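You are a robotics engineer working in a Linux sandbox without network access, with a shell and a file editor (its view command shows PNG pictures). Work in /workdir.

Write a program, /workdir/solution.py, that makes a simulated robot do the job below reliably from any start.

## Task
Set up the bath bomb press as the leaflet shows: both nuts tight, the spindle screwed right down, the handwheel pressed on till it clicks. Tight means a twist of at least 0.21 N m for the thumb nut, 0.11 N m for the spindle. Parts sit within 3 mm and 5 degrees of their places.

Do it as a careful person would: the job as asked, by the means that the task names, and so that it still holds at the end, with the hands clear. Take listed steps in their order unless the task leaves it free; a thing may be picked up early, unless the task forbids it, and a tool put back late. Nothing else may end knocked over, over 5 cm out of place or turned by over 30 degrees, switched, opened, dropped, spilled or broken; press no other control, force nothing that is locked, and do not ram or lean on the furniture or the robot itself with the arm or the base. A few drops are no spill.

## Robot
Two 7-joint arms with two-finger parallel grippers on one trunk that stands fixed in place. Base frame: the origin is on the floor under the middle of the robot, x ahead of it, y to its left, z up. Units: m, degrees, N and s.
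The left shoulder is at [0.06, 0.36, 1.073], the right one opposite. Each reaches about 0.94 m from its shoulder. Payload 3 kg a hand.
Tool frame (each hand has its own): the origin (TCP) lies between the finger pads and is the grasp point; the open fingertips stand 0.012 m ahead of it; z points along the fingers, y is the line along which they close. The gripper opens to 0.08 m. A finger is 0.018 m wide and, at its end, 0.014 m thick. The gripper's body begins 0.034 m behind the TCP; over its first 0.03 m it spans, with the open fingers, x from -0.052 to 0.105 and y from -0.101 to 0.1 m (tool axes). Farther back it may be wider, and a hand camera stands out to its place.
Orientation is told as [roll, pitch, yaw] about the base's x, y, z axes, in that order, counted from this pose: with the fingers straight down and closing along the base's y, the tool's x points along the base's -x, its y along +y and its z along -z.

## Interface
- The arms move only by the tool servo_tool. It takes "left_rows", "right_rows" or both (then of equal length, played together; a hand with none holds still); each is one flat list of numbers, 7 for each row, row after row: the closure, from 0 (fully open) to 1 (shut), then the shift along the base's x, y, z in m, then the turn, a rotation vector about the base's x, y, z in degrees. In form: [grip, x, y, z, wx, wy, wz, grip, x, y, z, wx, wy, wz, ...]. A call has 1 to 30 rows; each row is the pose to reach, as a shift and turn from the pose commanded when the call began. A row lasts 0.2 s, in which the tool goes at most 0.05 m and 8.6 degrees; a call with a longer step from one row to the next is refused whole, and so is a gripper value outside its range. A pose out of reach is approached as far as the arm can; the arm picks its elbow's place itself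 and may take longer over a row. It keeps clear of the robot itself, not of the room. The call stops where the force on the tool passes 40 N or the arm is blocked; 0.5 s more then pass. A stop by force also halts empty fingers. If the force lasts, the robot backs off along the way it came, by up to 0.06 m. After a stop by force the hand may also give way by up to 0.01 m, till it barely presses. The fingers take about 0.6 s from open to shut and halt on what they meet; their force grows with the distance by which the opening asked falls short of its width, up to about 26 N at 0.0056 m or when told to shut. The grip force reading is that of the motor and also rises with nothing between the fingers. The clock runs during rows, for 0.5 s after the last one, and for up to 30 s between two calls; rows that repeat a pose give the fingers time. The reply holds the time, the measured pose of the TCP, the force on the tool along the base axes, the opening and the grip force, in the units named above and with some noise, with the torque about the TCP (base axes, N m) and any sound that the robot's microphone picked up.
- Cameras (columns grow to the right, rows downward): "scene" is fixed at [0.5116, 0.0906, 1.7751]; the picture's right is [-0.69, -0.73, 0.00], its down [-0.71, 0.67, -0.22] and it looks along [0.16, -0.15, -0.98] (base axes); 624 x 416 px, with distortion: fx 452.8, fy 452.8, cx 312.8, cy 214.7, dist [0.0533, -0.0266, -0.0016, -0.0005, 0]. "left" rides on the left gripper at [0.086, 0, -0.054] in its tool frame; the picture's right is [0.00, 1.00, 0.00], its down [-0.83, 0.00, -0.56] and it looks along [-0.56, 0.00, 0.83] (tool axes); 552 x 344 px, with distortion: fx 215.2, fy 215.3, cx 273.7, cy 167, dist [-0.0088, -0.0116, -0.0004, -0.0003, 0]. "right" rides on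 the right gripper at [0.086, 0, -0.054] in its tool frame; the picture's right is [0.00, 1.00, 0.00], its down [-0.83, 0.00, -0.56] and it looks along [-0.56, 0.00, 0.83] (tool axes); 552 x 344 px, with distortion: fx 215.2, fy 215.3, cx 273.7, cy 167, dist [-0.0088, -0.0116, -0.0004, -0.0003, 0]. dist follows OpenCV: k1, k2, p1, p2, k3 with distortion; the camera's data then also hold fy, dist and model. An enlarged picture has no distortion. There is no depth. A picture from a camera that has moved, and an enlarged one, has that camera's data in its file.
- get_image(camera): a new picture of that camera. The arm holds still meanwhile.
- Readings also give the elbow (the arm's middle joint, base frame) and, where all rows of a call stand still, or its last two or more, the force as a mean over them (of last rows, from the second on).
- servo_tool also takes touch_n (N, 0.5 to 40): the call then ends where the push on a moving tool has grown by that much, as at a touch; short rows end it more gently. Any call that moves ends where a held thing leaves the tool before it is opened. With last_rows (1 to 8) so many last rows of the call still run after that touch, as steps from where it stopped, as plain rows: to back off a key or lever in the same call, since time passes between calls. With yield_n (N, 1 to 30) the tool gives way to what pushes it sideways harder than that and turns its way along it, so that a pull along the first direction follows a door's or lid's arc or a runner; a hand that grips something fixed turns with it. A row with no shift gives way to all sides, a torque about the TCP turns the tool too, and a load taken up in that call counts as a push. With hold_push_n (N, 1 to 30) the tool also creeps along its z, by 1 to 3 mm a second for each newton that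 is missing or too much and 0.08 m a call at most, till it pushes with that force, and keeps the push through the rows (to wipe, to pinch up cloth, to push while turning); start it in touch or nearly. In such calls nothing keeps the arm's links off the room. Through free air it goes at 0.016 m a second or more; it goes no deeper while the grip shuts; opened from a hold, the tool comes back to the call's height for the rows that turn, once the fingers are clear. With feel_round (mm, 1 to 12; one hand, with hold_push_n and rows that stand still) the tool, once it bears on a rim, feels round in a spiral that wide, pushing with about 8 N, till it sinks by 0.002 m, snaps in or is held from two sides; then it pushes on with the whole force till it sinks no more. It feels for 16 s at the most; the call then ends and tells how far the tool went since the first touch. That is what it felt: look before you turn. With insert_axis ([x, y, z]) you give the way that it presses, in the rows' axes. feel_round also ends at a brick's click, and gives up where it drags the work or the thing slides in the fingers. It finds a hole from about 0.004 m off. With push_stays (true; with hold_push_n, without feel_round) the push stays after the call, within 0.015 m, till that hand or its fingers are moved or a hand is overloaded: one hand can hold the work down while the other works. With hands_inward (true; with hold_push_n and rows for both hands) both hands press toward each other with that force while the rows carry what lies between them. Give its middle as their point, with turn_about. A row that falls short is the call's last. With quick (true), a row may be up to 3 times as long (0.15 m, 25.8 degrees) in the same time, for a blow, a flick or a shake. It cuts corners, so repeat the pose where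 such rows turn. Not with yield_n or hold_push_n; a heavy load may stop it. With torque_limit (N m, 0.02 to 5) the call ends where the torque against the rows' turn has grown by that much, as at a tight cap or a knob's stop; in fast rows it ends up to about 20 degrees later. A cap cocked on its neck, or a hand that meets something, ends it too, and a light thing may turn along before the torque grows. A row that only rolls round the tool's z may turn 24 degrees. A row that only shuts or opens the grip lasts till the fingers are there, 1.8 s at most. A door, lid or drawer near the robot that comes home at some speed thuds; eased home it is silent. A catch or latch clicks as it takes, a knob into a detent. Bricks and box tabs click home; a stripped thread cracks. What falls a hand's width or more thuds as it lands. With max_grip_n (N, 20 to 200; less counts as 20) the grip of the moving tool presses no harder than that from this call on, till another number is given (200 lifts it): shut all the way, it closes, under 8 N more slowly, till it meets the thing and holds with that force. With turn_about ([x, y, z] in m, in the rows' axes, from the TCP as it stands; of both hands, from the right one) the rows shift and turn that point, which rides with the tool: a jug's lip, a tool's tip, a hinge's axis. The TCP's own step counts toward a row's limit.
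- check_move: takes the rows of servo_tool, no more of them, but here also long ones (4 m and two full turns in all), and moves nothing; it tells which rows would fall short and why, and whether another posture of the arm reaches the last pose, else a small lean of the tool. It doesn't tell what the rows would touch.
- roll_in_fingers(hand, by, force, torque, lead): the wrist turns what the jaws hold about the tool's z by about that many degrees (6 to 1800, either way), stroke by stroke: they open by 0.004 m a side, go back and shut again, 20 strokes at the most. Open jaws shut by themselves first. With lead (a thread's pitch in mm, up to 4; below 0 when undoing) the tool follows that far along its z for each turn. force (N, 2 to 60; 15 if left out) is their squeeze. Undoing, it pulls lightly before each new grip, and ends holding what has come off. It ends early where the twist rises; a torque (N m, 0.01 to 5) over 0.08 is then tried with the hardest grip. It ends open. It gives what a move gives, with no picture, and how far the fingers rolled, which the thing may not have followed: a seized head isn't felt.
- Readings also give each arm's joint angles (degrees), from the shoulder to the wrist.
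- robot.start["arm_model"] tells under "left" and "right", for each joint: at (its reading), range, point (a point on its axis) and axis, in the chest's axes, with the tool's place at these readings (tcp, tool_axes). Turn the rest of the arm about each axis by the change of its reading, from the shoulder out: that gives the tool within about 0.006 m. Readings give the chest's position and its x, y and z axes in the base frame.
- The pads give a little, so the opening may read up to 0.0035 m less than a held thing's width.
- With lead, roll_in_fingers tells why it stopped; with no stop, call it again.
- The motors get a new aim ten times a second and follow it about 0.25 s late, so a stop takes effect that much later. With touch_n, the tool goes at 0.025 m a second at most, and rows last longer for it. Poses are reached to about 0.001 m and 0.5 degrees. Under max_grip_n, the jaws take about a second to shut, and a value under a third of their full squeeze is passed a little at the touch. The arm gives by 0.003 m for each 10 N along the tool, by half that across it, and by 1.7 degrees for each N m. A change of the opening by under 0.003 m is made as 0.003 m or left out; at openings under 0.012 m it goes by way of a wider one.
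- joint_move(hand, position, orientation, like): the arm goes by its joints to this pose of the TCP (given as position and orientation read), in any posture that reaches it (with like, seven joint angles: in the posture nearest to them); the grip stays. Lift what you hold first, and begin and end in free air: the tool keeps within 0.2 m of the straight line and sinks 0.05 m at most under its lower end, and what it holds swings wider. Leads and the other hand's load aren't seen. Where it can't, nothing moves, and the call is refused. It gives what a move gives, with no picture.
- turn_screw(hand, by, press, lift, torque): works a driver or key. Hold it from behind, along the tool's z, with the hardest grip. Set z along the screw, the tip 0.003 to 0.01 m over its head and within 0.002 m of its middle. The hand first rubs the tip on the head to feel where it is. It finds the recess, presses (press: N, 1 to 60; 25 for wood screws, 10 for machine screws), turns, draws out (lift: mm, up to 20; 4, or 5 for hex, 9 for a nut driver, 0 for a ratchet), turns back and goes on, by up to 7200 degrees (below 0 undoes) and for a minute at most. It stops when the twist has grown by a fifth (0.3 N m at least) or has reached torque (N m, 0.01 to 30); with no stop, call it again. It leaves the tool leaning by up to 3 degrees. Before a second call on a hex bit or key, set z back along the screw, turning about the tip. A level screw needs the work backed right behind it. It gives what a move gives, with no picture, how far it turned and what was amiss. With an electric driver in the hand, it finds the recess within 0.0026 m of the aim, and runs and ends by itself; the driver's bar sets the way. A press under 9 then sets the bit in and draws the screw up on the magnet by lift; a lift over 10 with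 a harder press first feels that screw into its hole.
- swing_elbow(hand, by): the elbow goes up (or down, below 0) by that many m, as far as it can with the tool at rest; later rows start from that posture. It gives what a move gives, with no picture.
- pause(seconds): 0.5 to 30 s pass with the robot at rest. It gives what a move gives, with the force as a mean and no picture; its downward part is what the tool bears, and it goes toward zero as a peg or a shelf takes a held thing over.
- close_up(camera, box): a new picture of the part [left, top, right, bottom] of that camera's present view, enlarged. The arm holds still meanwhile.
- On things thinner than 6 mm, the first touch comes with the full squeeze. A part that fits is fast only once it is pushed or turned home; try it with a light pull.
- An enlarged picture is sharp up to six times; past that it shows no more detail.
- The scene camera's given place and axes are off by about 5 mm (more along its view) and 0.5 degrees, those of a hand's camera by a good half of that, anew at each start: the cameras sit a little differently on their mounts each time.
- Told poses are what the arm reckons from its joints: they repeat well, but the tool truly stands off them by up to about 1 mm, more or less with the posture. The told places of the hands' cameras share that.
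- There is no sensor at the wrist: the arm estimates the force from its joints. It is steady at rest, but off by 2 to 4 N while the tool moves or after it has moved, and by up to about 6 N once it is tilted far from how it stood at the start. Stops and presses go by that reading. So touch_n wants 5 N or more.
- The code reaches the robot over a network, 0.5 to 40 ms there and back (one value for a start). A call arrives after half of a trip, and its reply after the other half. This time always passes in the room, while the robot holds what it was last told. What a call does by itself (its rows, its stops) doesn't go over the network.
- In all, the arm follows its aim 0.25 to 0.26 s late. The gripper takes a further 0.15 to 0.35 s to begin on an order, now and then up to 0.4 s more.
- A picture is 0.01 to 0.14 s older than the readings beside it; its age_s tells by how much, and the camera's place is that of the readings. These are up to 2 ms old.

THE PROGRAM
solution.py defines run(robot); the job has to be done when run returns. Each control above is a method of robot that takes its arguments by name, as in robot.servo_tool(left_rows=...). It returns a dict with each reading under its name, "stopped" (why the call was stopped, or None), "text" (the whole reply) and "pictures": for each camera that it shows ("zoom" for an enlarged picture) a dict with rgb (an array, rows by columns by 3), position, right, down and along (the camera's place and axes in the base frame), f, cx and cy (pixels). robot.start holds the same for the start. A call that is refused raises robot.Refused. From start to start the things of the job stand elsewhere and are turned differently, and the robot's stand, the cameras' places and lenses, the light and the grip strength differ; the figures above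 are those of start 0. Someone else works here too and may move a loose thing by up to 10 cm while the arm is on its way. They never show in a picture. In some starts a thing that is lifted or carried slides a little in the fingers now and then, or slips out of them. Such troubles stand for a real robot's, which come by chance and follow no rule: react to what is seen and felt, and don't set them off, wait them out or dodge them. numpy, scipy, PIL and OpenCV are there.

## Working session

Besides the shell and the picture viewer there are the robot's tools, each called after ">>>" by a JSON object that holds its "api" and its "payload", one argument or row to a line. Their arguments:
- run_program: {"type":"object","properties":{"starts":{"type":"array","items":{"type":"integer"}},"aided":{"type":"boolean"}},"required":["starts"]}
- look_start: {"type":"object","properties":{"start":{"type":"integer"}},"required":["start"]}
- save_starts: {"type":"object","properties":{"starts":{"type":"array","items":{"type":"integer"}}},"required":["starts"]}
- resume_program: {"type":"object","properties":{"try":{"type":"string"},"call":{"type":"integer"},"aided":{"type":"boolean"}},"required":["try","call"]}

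Start 0 reads:
time: 0.0
left_position: [0.4815, 0.0585, 1.0143]
left_orientation: [0.0, 0.0, 0.0]
left_wrist_force: [0.0, 0.0, 0.0]
left_ft_torque: [0.0, 0.0, 0.0]
left_opening: 0.0801
left_grip_force: 0.1
left_joint angles: [26.5, -1.2, 9.1, 128.9, 0.2, 52.4, 35.4]
left_elbow: [0.121, 0.3151, 1.3911]
right_position: [0.4292, -0.3536, 1.0397]
right_orientation: [0.1, 0.0, -0.1]
right_wrist_force: [0.0, 0.0, 0.0]
right_ft_torque: [0.0, 0.0, 0.0]
right_opening: 0.0801
right_grip_force: 0.1
right_joint angles: [0.0, -29.7, 0.9, 153.0, 0.7, 56.8, 0.5]
right_elbow: [-0.025, -0.3591, 1.3881]
chest position: [0.0002, 0.0002, 1.073]
chest axes: [[1.0, 0.0, 0.0], [0.0, 1.0, 0.0], [0.0, 0.0, 1.0]]
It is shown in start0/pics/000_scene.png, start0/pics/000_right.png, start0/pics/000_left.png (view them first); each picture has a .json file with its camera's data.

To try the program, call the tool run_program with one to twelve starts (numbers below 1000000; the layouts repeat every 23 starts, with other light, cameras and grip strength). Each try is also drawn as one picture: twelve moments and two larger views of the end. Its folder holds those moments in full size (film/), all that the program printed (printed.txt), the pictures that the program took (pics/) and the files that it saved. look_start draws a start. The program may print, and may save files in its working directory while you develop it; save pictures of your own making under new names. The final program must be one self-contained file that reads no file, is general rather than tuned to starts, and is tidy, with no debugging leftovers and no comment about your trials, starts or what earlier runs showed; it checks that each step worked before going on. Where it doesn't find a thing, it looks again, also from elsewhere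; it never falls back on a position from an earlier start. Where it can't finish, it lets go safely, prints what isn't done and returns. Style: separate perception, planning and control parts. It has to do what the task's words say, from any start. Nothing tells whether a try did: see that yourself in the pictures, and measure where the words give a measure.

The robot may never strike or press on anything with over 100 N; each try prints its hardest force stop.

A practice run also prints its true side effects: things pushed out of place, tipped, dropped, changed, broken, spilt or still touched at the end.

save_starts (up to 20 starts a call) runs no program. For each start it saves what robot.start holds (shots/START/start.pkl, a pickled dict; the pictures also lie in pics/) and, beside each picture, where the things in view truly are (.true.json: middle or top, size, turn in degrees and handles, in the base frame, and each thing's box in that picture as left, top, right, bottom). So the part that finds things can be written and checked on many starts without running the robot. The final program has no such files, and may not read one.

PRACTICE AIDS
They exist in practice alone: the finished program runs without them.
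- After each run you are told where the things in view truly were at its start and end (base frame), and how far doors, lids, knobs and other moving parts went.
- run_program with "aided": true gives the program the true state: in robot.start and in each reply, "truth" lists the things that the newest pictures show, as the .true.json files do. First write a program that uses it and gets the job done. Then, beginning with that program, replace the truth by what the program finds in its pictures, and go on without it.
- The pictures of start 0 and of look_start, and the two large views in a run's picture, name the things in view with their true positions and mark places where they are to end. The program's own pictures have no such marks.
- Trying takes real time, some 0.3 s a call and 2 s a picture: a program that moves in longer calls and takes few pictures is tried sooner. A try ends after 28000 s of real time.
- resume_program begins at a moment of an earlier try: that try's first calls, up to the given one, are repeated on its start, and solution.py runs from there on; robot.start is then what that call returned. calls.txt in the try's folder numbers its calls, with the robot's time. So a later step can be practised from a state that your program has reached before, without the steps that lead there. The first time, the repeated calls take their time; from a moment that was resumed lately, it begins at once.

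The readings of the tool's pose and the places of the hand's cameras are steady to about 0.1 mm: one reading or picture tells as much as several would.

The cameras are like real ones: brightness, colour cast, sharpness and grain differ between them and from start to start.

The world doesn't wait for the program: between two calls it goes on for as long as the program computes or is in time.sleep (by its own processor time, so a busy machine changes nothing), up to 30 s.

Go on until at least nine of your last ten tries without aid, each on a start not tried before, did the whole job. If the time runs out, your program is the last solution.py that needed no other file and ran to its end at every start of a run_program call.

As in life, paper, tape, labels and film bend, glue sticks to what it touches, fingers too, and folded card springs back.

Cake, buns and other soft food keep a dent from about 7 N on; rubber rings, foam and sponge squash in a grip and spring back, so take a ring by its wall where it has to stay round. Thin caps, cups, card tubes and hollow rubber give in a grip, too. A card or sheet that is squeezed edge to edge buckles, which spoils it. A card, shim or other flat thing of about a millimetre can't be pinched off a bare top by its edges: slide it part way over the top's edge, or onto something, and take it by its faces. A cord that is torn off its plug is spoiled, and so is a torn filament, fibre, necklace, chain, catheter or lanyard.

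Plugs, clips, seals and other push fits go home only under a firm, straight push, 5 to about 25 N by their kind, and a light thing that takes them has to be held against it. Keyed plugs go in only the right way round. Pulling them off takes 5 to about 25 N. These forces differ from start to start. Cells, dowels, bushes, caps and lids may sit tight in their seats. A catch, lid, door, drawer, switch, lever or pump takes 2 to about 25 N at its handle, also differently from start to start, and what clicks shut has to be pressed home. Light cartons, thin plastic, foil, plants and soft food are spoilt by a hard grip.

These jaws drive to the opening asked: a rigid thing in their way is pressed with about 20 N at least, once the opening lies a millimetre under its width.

```bash
cd /workdir; ls -laR . | head -50; cat start0/pics/*.json
```

```text
.:
total 16
drwxr-xr-x  4 agent agent 4096 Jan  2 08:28 .
drwxr-xr-x 22 root  root  4096 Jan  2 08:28 ..
drwxr-xr-x  2 agent agent 4096 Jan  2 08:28 pics
drwxr-xr-x  3 agent agent 4096 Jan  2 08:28 start0

./pics:
total 8
drwxr-xr-x 2 agent agent 4096 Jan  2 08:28 .
drwxr-xr-x 4 agent agent 4096 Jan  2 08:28 ..

./start0:
total 12
drwxr-xr-x 3 agent agent 4096 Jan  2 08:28 .
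drwxr-xr-x 4 agent agent 4096 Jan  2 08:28 ..
drwxr-xr-x 2 agent agent 4096 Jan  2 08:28 pics

./start0/pics:
total 972
drwxr-xr-x 2 agent agent   4096 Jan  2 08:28 .
drwxr-xr-x 3 agent agent   4096 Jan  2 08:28 ..
-rw-r--r-- 1 agent agent    276 Jan  1  1970 000_left.json
-rw-r--r-- 1 agent agent 271847 Jan  1  1970 000_left.png
-rw-r--r-- 1 agent agent    273 Jan  1  1970 000_right.json
-rw-r--r-- 1 agent agent 276879 Jan  1  1970 000_right.png
-rw-r--r-- 1 agent agent    279 Jan  1  1970 000_scene.json
-rw-r--r-- 1 agent agent 421780 Jan  1  1970 000_scene.png
{"position": [0.3967, 0.0583, 1.0681], "right": [0.001, 1.0, 0.0005], "down": [0.8265, -0.0011, 0.5629], "along": [0.5629, -0.0001, -0.8265], "f": 215.2, "cx": 273.7, "cy": 167.0, "fy": 215.3, "dist": [-0.0088, -0.0116, -0.0004, -0.0003, 0], "model": "radial", "age_s": 0.087}{"position": [0.343, -0.354, 1.0938], "right": [0.0025, 1.0, 0.0025], "down": [0.8265, -0.0036, 0.563], "along": [0.563, 0.0006, -0.8265], "f": 215.2, "cx": 273.7, "cy": 167.0, "fy": 215.3, "dist": [-0.0088, -0.0116, -0.0004, -0.0003, 0], "model": "radial", "age_s": 0.094}{"position": [0.5116, 0.0906, 1.7751], "right": [-0.6882, -0.7255, 0.0], "down": [-0.7082, 0.6718, -0.2171], "along": [0.1575, -0.1494, -0.9762], "f": 452.8, "cx": 312.8, "cy": 214.7, "fy": 452.8, "dist": [0.0533, -0.0266, -0.0016, -0.0005, 0], "model": "radial", "age_s": 0.097}
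```

View /workdir/start0/pics/000_scene.png

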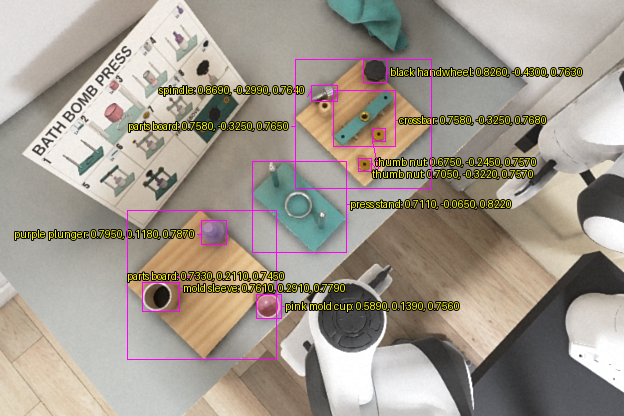

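View /workdir/start0/pics/000_right.png

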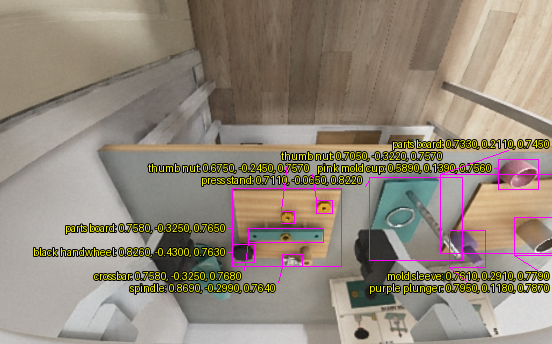

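View /workdir/start0/pics/000_left.png

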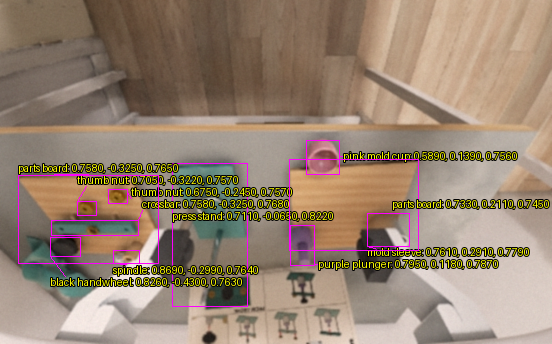

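>>> {"api": "save_starts", "payload": {
  "starts": [0,1,2,3,4,5,6,7,8,9,10,11]
}}

```text
shots/0: start.pkl, pics/000_scene.true.json, pics/000_right.true.json, pics/000_left.true.json
shots/1: start.pkl, pics/000_scene.true.json, pics/000_right.true.json, pics/000_left.true.json
shots/2: start.pkl, pics/000_scene.true.json, pics/000_right.true.json, pics/000_left.true.json
shots/3: start.pkl, pics/000_scene.true.json, pics/000_right.true.json, pics/000_left.true.json
shots/4: start.pkl, pics/000_scene.true.json, pics/000_right.true.json, pics/000_left.true.json
shots/5: start.pkl, pics/000_scene.true.json, pics/000_right.true.json, pics/000_left.true.json
shots/6: start.pkl, pics/000_scene.true.json, pics/000_right.true.json, pics/000_left.true.json
shots/7: start.pkl, pics/000_scene.true.json, pics/000_right.true.json, pics/000_left.true.json
shots/8: start.pkl, pics/000_scene.true.json, pics/000_right.true.json, pics/000_left.true.json
shots/9: start.pkl, pics/000_scene.true.json, pics/000_right.true.json, pics/000_left.true.json
shots/10: start.pkl, pics/000_scene.true.json, pics/000_right.true.json, pics/000_left.true.json
shots/11: start.pkl, pics/000_scene.true.json, pics/000_right.true.json, pics/000_left.true.json
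```

```bash
cd /workdir; cat > solution.py <<'EOF'
import numpy as np, pickle
from PIL import Image
def run(robot):
    print({k:v for k,v in robot.start.items() if k not in('pictures',)})
    boxes={'leaf':[20,0,250,230],'l1':[30,110,150,220],'l2':[90,50,210,160],'l3':[140,0,260,110],'l4':[150,60,260,170],'l5':[90,120,200,220],'stand':[245,155,355,260],'bR':[290,50,440,195],'bL':[120,205,290,365],'sp':[300,60,400,160]}
    for k,b in boxes.items():
        r=robot.close_up(camera='scene',box=b)
        p=r['pictures']['zoom']
        print(k,p['rgb'].shape,{a:c for a,c in p.items() if a!='rgb'})
        Image.fromarray(p['rgb']).save('z_%s.png'%k)
    print(r['text'])
EOF
python3 -c "import cv2,scipy,numpy;print(cv2.__version__,scipy.__version__,numpy.__version__)"; nproc; free -g; pip list 2>/dev/null | head -50
```

```text
4.12.0 1.16.1 2.3.5
2
               total        used        free      shared  buff/cache   available
Mem:               3           0           3           0           0           3
Swap:              0           0           0
```

>>> {"api": "run_program", "payload": {
  "starts": [0],
  "aided": true
}}

```text
start 0: the program ran to its end; ended at 2 s after 10 calls; force stops 0; side effects: none; picture: runs/002_start0/film.png
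truly, at the start (base frame, m): press stand middle [0.711, -0.065, 0.822], turned -177.0 degrees; pink mold cup middle [0.589, 0.139, 0.756], turned -39.0 degrees; mold sleeve middle [0.761, 0.291, 0.779], turned -10.0 degrees; purple plunger middle [0.795, 0.118, 0.787], turned 138.0 degrees; crossbar middle [0.758, -0.325, 0.768], turned -90.0 degrees; thumb nut middle [0.675, -0.245, 0.757], turned 42.0 degrees; thumb nut middle [0.705, -0.322, 0.757], turned -19.0 degrees; spindle middle [0.869, -0.299, 0.764], turned 73.0 degrees; black handwheel middle [0.826, -0.43, 0.763], turned -16.0 degrees; parts board middle [0.733, 0.211, 0.745], turned -85.0 degrees; parts board middle [0.758, -0.325, 0.765], turned -90.0 degrees
truly, at the end (base frame, m): press stand middle [0.711, -0.065, 0.822], turned -177.0 degrees; pink mold cup middle [0.589, 0.139, 0.756], turned -39.0 degrees; mold sleeve middle [0.761, 0.291, 0.779], turned -10.0 degrees; purple plunger middle [0.795, 0.118, 0.787], turned 138.0 degrees; crossbar middle [0.758, -0.325, 0.768], turned -90.0 degrees; thumb nut middle [0.675, -0.245, 0.757], turned 42.0 degrees; thumb nut middle [0.705, -0.322, 0.757], turned -19.0 degrees; spindle middle [0.869, -0.299, 0.764], turned 73.0 degrees; black handwheel middle [0.826, -0.43, 0.763], turned -16.0 degrees; parts board middle [0.733, 0.211, 0.745], turned -85.0 degrees; parts board middle [0.758, -0.325, 0.765], turned -90.0 degrees
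ght': array([-0.6882, -0.7255,  0.    ]), 'down': array([-0.7082,  0.6718, -0.2171]), 'along': array([ 0.1575, -0.1494, -0.9762]), 'f': 825.0, 'cx': 586.4, 'cy': 385.8, 'age_s': 0.094}
l1 (414, 624, 3) {'position': array([0.5116, 0.0906, 1.7751]), 'right': array([-0.6882, -0.7255,  0.    ]), 'down': array([-0.7082,  0.6718, -0.2171]), 'along': array([ 0.1575, -0.1494, -0.9762]), 'f': 1718.3, 'cx': 1145.1, 'cy': 392.9, 'age_s': 0.107}
l2 (414, 624, 3) {'position': array([0.5116, 0.0906, 1.7751]), 'right': array([-0.6882, -0.7255,  0.    ]), 'down': array([-0.7082,  0.6718, -0.2171]), 'along': array([ 0.1575, -0.1494, -0.9762]), 'f': 1718.3, 'cx': 922.3, 'cy': 618.2, 'age_s': 0.1}
l3 (414, 624, 3) {'position': array([0.5116, 0.0906, 1.7751]), 'right': array([-0.6882, -0.7255,  0.    ]), 'down': array([-0.7082,  0.6718, -0.2171]), 'along': array([ 0.1575, -0.1494, -0.9762]), 'f': 1728.7, 'cx': 737.7, 'cy': 808.9, 'age_s': 0.107}
l4 (414, 624, 3) {'position': array([0.5116, 0.0906, 1.7751]), 'right': array([-0.6882, -0.7255,  0.    ]), 'down': array([-0.7082,  0.6718, -0.2171]), 'along': array([ 0.1575, -0.1494, -0.9762]), 'f': 1717.0, 'cx': 717.5, 'cy': 581.6, 'age_s': 0.11}
l5 (414, 624, 3) {'position': array([0.5116, 0.0906, 1.7751]), 'right': array([-0.6882, -0.7255,  0.    ]), 'down': array([-0.7082,  0.6718, -0.2171]), 'along': array([ 0.1575, -0.1494, -0.9762]), 'f': 1884.3, 'cx': 1003.3, 'cy': 391.3, 'age_s': 0.103}
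stand (414, 624, 3) {'position': array([0.5116, 0.0906, 1.7751]), 'right': array([-0.6882, -0.7255,  0.    ]), 'down': array([-0.7082,  0.6718, -0.2171]), 'along': array([ 0.1575, -0.1494, -0.9762]), 'f': 1786.9, 'cx': 362.1, 'cy': 235.2, 'age_s': 0.106}
bR (414, 624, 3) {'position': array([0.5116, 0.0906, 1.7751]), 'right': array([-0.6882, -0.7255,  0.    ]), 'down': array([-0.7082,  0.6718, -0.2171]), 'along': array([ 0.1575, -0.1494, -0.9762]), 'f': 1303.2, 'cx': 162.3, 'cy': 470.0, 'age_s': 0.095}
bL (414, 624, 3) {'position': array([0.5116, 0.0906, 1.7751]), 'right': array([-0.6882, -0.7255,  0.    ]), 'down': array([-0.7082,  0.6718, -0.2171]), 'along': array([ 0.1575, -0.1494, -0.9762]), 'f': 1175.7, 'cx': 589.3, 'cy': 25.0, 'age_s': 0.109}
sp (414, 624, 3) {'position': array([0.5116, 0.0906, 1.7751]), 'right': array([-0.6882, -0.7255,  0.    ]), 'down': array([-0.7082,  0.6718, -0.2171]), 'along': array([ 0.1575, -0.1494, -0.9762]), 'f': 1892.1, 'cx': 156.9, 'cy': 641.6, 'age_s': 0.098}
4.18 times; it has an f, cx and cy of its own
```

```bash
cd /workdir; ls -R runs | head -60; head -c 9000 runs/002_start0/printed.txt; cat shots/0/pics/000_scene.true.json
```

```text
runs:
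002_start0

runs/002_start0:
calls.txt
film
film.png
pics
printed.txt
solution.py
z_bL.png
z_bR.png
z_l1.png
z_l2.png
z_l3.png
z_l4.png
z_l5.png
z_leaf.png
z_sp.png
z_stand.png

runs/002_start0/film:
00_0s.png
01_0s.png
02_0s.png
03_0s.png
04_0s.png
05_0s.png
06_2s.png
07_2s.png
08_2s.png
09_2s.png
10_2s.png
11_2s.png

runs/002_start0/pics:
000_left.json
000_left.png
000_right.json
000_right.png
000_scene.json
000_scene.png
001_zoom.json
001_zoom.png
002_zoom.json
002_zoom.png
003_zoom.json
003_zoom.png
004_zoom.json
004_zoom.png
005_zoom.json
005_zoom.png
006_zoom.json
006_zoom.png
007_zoom.json
007_zoom.png
008_zoom.json
008_zoom.png
009_zoom.json
009_zoom.png
{'stopped': None, 'text': 'time: 0.0\nleft_position: [0.4815, 0.0585, 1.0143]\nleft_orientation: [0.0, 0.0, 0.0]\nleft_wrist_force: [0.0, 0.0, 0.0]\nleft_ft_torque: [0.0, 0.0, 0.0]\nleft_opening: 0.0801\nleft_grip_force: 0.1\nleft_joint angles: [26.5, -1.2, 9.1, 128.9, 0.2, 52.4, 35.4]\nleft_elbow: [0.121, 0.3151, 1.3911]\nright_position: [0.4292, -0.3536, 1.0397]\nright_orientation: [0.1, 0.0, -0.1]\nright_wrist_force: [0.0, 0.0, 0.0]\nright_ft_torque: [0.0, 0.0, 0.0]\nright_opening: 0.0801\nright_grip_force: 0.1\nright_joint angles: [0.0, -29.7, 0.9, 153.0, 0.7, 56.8, 0.5]\nright_elbow: [-0.025, -0.3591, 1.3881]\nchest position: [0.0002, 0.0002, 1.073]\nchest axes: [[1.0, 0.0, 0.0], [0.0, 1.0, 0.0], [0.0, 0.0, 1.0]]', 'time': 0.0, 'left_position': [0.4815, 0.0585, 1.0143], 'left_orientation': [0.0, 0.0, 0.0], 'left_wrist_force': [0.0, 0.0, 0.0], 'left_ft_torque': [0.0, 0.0, 0.0], 'left_opening': 0.0801, 'left_grip_force': 0.1, 'left_joint angles': [26.5, -1.2, 9.1, 128.9, 0.2, 52.4, 35.4], 'left_elbow': [0.121, 0.3151, 1.3911], 'right_position': [0.4292, -0.3536, 1.0397], 'right_orientation': [0.1, 0.0, -0.1],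 'right_wrist_force': [0.0, 0.0, 0.0], 'right_ft_torque': [0.0, 0.0, 0.0], 'right_opening': 0.0801, 'right_grip_force': 0.1, 'right_joint angles': [0.0, -29.7, 0.9, 153.0, 0.7, 56.8, 0.5], 'right_elbow': [-0.025, -0.3591, 1.3881], 'chest position': [0.0002, 0.0002, 1.073], 'chest axes': [[1.0, 0.0, 0.0], [0.0, 1.0, 0.0], [0.0, 0.0, 1.0]], 'truth': [{'name': 'press stand', 'centre': [0.711, -0.065, 0.822], 'size': [0.2, 0.11, 0.165], 'yaw': -177.0, 'tilt': 0, 'foot_top_z': [0.74, 0.905]}, {'name': 'pink mold cup', 'centre': [0.589, 0.139, 0.756], 'size': [0.051, 0.051, 0.032], 'yaw': -39.0, 'tilt': 0, 'foot_top_z': [0.74, 0.772]}, {'name': 'mold sleeve', 'centre': [0.761, 0.291, 0.779], 'size': [0.059, 0.059, 0.058], 'yaw': -10.0, 'tilt': 0, 'foot_top_z': [0.75, 0.808]}, {'name': 'purple plunger', 'centre': [0.795, 0.118, 0.787], 'size': [0.051, 0.051, 0.073], 'yaw': 138.0, 'tilt': 0, 'foot_top_z': [0.75, 0.823]}, {'name': 'crossbar', 'centre': [0.758, -0.325, 0.768], 'size': [0.174, 0.03, 0.017], 'yaw': -90.0, 'tilt': 0, 'foot_top_z': [0.76, 0.777]}, {'name': 'thumb nut', 'centre': [0.675, -0.245, 0.757], 'size': [0.03, 0.03, 0.015], 'yaw': 42.0, 'tilt': 0, 'foot_top_z': [0.75, 0.765]}, {'name': 'thumb nut', 'centre': [0.705, -0.322, 0.757], 'size': [0.03, 0.03, 0.015], 'yaw': -19.0, 'tilt': 0, 'foot_top_z': [0.75, 0.765]}, {'name': 'spindle', 'centre': [0.869, -0.299, 0.764], 'size': [0.028, 0.028, 0.064], 'yaw': 73.0, 'tilt': 90, 'foot_top_z': [0.75, 0.778]}, {'name': 'black handwheel', 'centre': [0.826, -0.43, 0.763], 'size': [0.054, 0.054, 0.026], 'yaw': -16.0, 'tilt': 0, 'foot_top_z': [0.75, 0.776]}, {'name': 'parts board', 'centre': [0.733, 0.211, 0.745], 'size': [0.23, 0.24, 0.01], 'yaw': -85.0, 'tilt': 0, 'foot_top_z': [0.74, 0.75]}, {'name': 'parts board', 'centre':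 [0.758, -0.325, 0.765], 'size': [0.23, 0.24, 0.05], 'yaw': -90.0, 'tilt': 0, 'foot_top_z': [0.74, 0.79]}], 'arm_model': {'left': {'at': [26.49, -1.21, 9.06, 128.85, 0.25, 52.36, 35.38], 'range': [[-164.0, 164.0], [-99.0, 99.0], [-164.0, 164.0], [6.0, 174.0], [-164.0, 164.0], [-33.0, 179.0], [-209.0, 119.0]], 'point': [[0.06, 0.36, 0.0], [0.06, 0.36, 0.0], [0.054, 0.363, 0.3159], [0.1211, 0.315, 0.3177], [0.4098, 0.1095, 0.1484], [0.4098, 0.1095, 0.1484], [0.4815, 0.0585, 0.0414]], 'axis': [[0.0, 0.0, -1.0], [0.446, 0.8951, 0.0], [0.019, -0.0094, -0.9998], [0.5813, 0.8137, 0.0033], [-0.6454, 0.4585, 0.6109], [0.5791, 0.8152, -0.0001], [0.0003, -0.0001, 1.0]], 'slides': [False, False, False, False, False, False, False], 'tcp': [0.4815, 0.0585, -0.0586], 'tool_axes': [[-1.0, 0.0002, 0.0003], [0.0002, 1.0, 0.0001], [-0.0003, 0.0001, -1.0]]}, 'right': {'at': [0.01, -29.72, 0.94, 152.95, 0.68, 56.79, 0.54], 'range': [[-164.0, 164.0], [-99.0, 99.0], [-164.0, 164.0], [6.0, 174.0], [-164.0, 164.0], [-33.0, 179.0], [-209.0, 119.0]], 'point': [[0.06, -0.36, 0.0], [0.06, -0.36, 0.0], [-0.0967, -0.36, 0.2744], [-0.025, -0.3587, 0.3153], [0.3413, -0.3546, 0.1739], [0.3413, -0.3546, 0.1739], [0.4293, -0.3537, 0.0668]], 'axis': [[0.0, 0.0, 1.0], [-0.0001, 1.0, 0.0], [-0.4958, -0.0001, 0.8684], [-0.0143, 0.9999, -0.0081], [0.8364, 0.0075, -0.5481], [-0.0078, 1.0, 0.0018], [-0.0004, 0.0018, -1.0]], 'slides': [False, False, False, False, False, False, False], 'tcp': [0.4293, -0.3535, -0.0332], 'tool_axes': [[-1.0, 0.0016, 0.0004], [0.0016, 1.0, 0.0018], [-0.0004, 0.0018, -1.0]]}}}
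leaf (414, 624, 3) {'position': array([0.5116, 0.0906, 1.7751]), 'right': array([-0.6882, -0.7255,  0.    ]), 'down': array([-0.7082,  0.6718, -0.2171]), 'along': array([ 0.1575, -0.1494, -0.9762]), 'f': 825.0, 'cx': 586.4, 'cy': 385.8, 'age_s': 0.094}
l1 (414, 624, 3) {'position': array([0.5116, 0.0906, 1.7751]), 'right': array([-0.6882, -0.7255,  0.    ]), 'down': array([-0.7082,  0.6718, -0.2171]), 'along': array([ 0.1575, -0.1494, -0.9762]), 'f': 1718.3, 'cx': 1145.1, 'cy': 392.9, 'age_s': 0.107}
l2 (414, 624, 3) {'position': array([0.5116, 0.0906, 1.7751]), 'right': array([-0.6882, -0.7255,  0.    ]), 'down': array([-0.7082,  0.6718, -0.2171]), 'along': array([ 0.1575, -0.1494, -0.9762]), 'f': 1718.3, 'cx': 922.3, 'cy': 618.2, 'age_s': 0.1}
l3 (414, 624, 3) {'position': array([0.5116, 0.0906, 1.7751]), 'right': array([-0.6882, -0.7255,  0.    ]), 'down': array([-0.7082,  0.6718, -0.2171]), 'along': array([ 0.1575, -0.1494, -0.9762]), 'f': 1728.7, 'cx': 737.7, 'cy': 808.9, 'age_s': 0.107}
l4 (414, 624, 3) {'position': array([0.5116, 0.0906, 1.7751]), 'right': array([-0.6882, -0.7255,  0.    ]), 'down': array([-0.7082,  0.6718, -0.2171]), 'along': array([ 0.1575, -0.1494, -0.9762]), 'f': 1717.0, 'cx': 717.5, 'cy': 581.6, 'age_s': 0.11}
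l5 (414, 624, 3) {'position': array([0.5116, 0.0906, 1.7751]), 'right': array([-0.6882, -0.7255,  0.    ]), 'down': array([-0.7082,  0.6718, -0.2171]), 'along': array([ 0.1575, -0.1494, -0.9762]), 'f': 1884.3, 'cx': 1003.3, 'cy': 391.3, 'age_s': 0.103}
stand (414, 624, 3) {'position': array([0.5116, 0.0906, 1.7751]), 'right': array([-0.6882, -0.7255,  0.    ]), 'down': array([-0.7082,  0.6718, -0.2171]), 'along': array([ 0.1575, -0.1494, -0.9762]), 'f': 1786.9, 'cx': 362.1, 'cy': 235.2, 'age_s': 0.106}
bR (414, 624, 3) {'position': array([0.5116, 0.0906, 1.7751]), 'right': array([-0.6882, -0.7255,  0.    ]), 'down': array([-0.7082,  0.6718, -0.2171]), 'along': array([ 0.1575, -0.1494, -0.9762]), 'f': 1303.2, 'cx': 162.3, 'cy': 470.0, 'age_s': 0.095}
bL (414, 624, 3) {'position': array([0.5116, 0.0906, 1.7751]), 'right': array([-0.6882, -0.7255,  0.    ]), 'down': array([-0.7082,  0.6718, -0.2171]), 'along': array([ 0.1575, -0.1494, -0.9762]), 'f': 1175.7, 'cx': 589.3, 'cy': 25.0, 'age_s': 0.109}
sp (414, 624, 3) {'position': array([0.5116, 0.0906, 1.7751]), 'right': array([-0.6882, -0.7255,  0.    ]), 'down': array([-0.7082,  0.6718, -0.2171]), 'along': array([ 0.1575, -0.1494, -0.9762]), 'f': 1892.1, 'cx': 156.9, 'cy': 641.6, 'age_s': 0.098}
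4.18 times; it has an f, cx and cy of its own
{"time_s": 0.0, "things": [{"name": "press stand", "centre": [0.711, -0.065, 0.822], "size": [0.2, 0.11, 0.165], "yaw": -177.0, "tilt": 0, "foot_top_z": [0.74, 0.905], "box": [252, 161, 346, 252]}, {"name": "pink mold cup", "centre": [0.589, 0.139, 0.756], "size": [0.051, 0.051, 0.032], "yaw": -39.0, "tilt": 0, "foot_top_z": [0.74, 0.772], "box": [256, 294, 281, 318]}, {"name": "mold sleeve", "centre": [0.761, 0.291, 0.779], "size": [0.059, 0.059, 0.058], "yaw": -10.0, "tilt": 0, "foot_top_z": [0.75, 0.808], "box": [142, 282, 179, 311]}, {"name": "purple plunger", "centre": [0.795, 0.118, 0.787], "size": [0.051, 0.051, 0.073], "yaw": 138.0, "tilt": 0, "foot_top_z": [0.75, 0.823], "box": [201, 220, 226, 244]}, {"name": "crossbar", "centre": [0.758, -0.325, 0.768], "size": [0.174, 0.03, 0.017], "yaw": -90.0, "tilt": 0, "foot_top_z": [0.76, 0.777], "box": [333, 90, 395, 146]}, {"name": "thumb nut", "centre": [0.675, -0.245, 0.757], "size": [0.03, 0.03, 0.015], "yaw": 42.0, "tilt": 0, "foot_top_z": [0.75, 0.765], "box": [358, 158, 371, 171]}, {"name": "thumb nut", "centre": [0.705, -0.322, 0.757], "size": [0.03, 0.03, 0.015], "yaw": -19.0, "tilt": 0, "foot_top_z": [0.75, 0.765], "box": [372, 128, 385, 141]}, {"name": "spindle", "centre": [0.869, -0.299, 0.764], "size": [0.028, 0.028, 0.064], "yaw": 73.0, "tilt": 90, "foot_top_z": [0.75, 0.778], "box": [311, 85, 337, 101]}, {"name": "black handwheel", "centre": [0.826, -0.43, 0.763], "size": [0.054, 0.054, 0.026], "yaw": -16.0, "tilt": 0, "foot_top_z": [0.75, 0.776], "box": [363, 59, 386, 82]}, {"name": "parts board", "centre": [0.733, 0.211, 0.745], "size": [0.23, 0.24, 0.01], "yaw": -85.0, "tilt": 0, "foot_top_z": [0.74, 0.75], "box": [127, 210, 276, 359]}, {"name": "parts board",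 "centre": [0.758, -0.325, 0.765], "size": [0.23, 0.24, 0.05], "yaw": -90.0, "tilt": 0, "foot_top_z": [0.74, 0.79], "box": [295, 59, 431, 188]}]}
```

```bash
cd /workdir; cat > mont.py <<'EOF'
import sys, numpy as np
from PIL import Image, ImageDraw
def mont(files,out,cols=2,scale=1.0):
    ims=[Image.open(f).convert('RGB') for f in files]
    ims=[i.resize((int(i.width*scale),int(i.height*scale)),Image.LANCZOS) for i in ims]
    w=max(i.width for i in ims);h=max(i.height for i in ims)
    rows=(len(ims)+cols-1)//cols
    M=Image.new('RGB',(w*cols,h*rows))
    for k,i in enumerate(ims):
        M.paste(i,((k%cols)*w,(k//cols)*h))
        ImageDraw.Draw(M).text(((k%cols)*w+3,(k//cols)*h+3),'/'.join(files[k].split('/')[-3:]),fill=(255,0,0))
    M.save(out)
if __name__=='__main__':
    mont(sys.argv[4:],sys.argv[1],int(sys.argv[2]),float(sys.argv[3]))
EOF
cd runs/002_start0; python3 ../../mont.py /tmp/m.png 2 1.2 z_l1.png z_l2.png z_l3.png z_l4.png z_l5.png z_leaf.png;  python3 ../../mont.py /tmp/m2.png 2 1.2 z_stand.png z_bR.png z_bL.png z_sp.png
```

```text
(no output)
```

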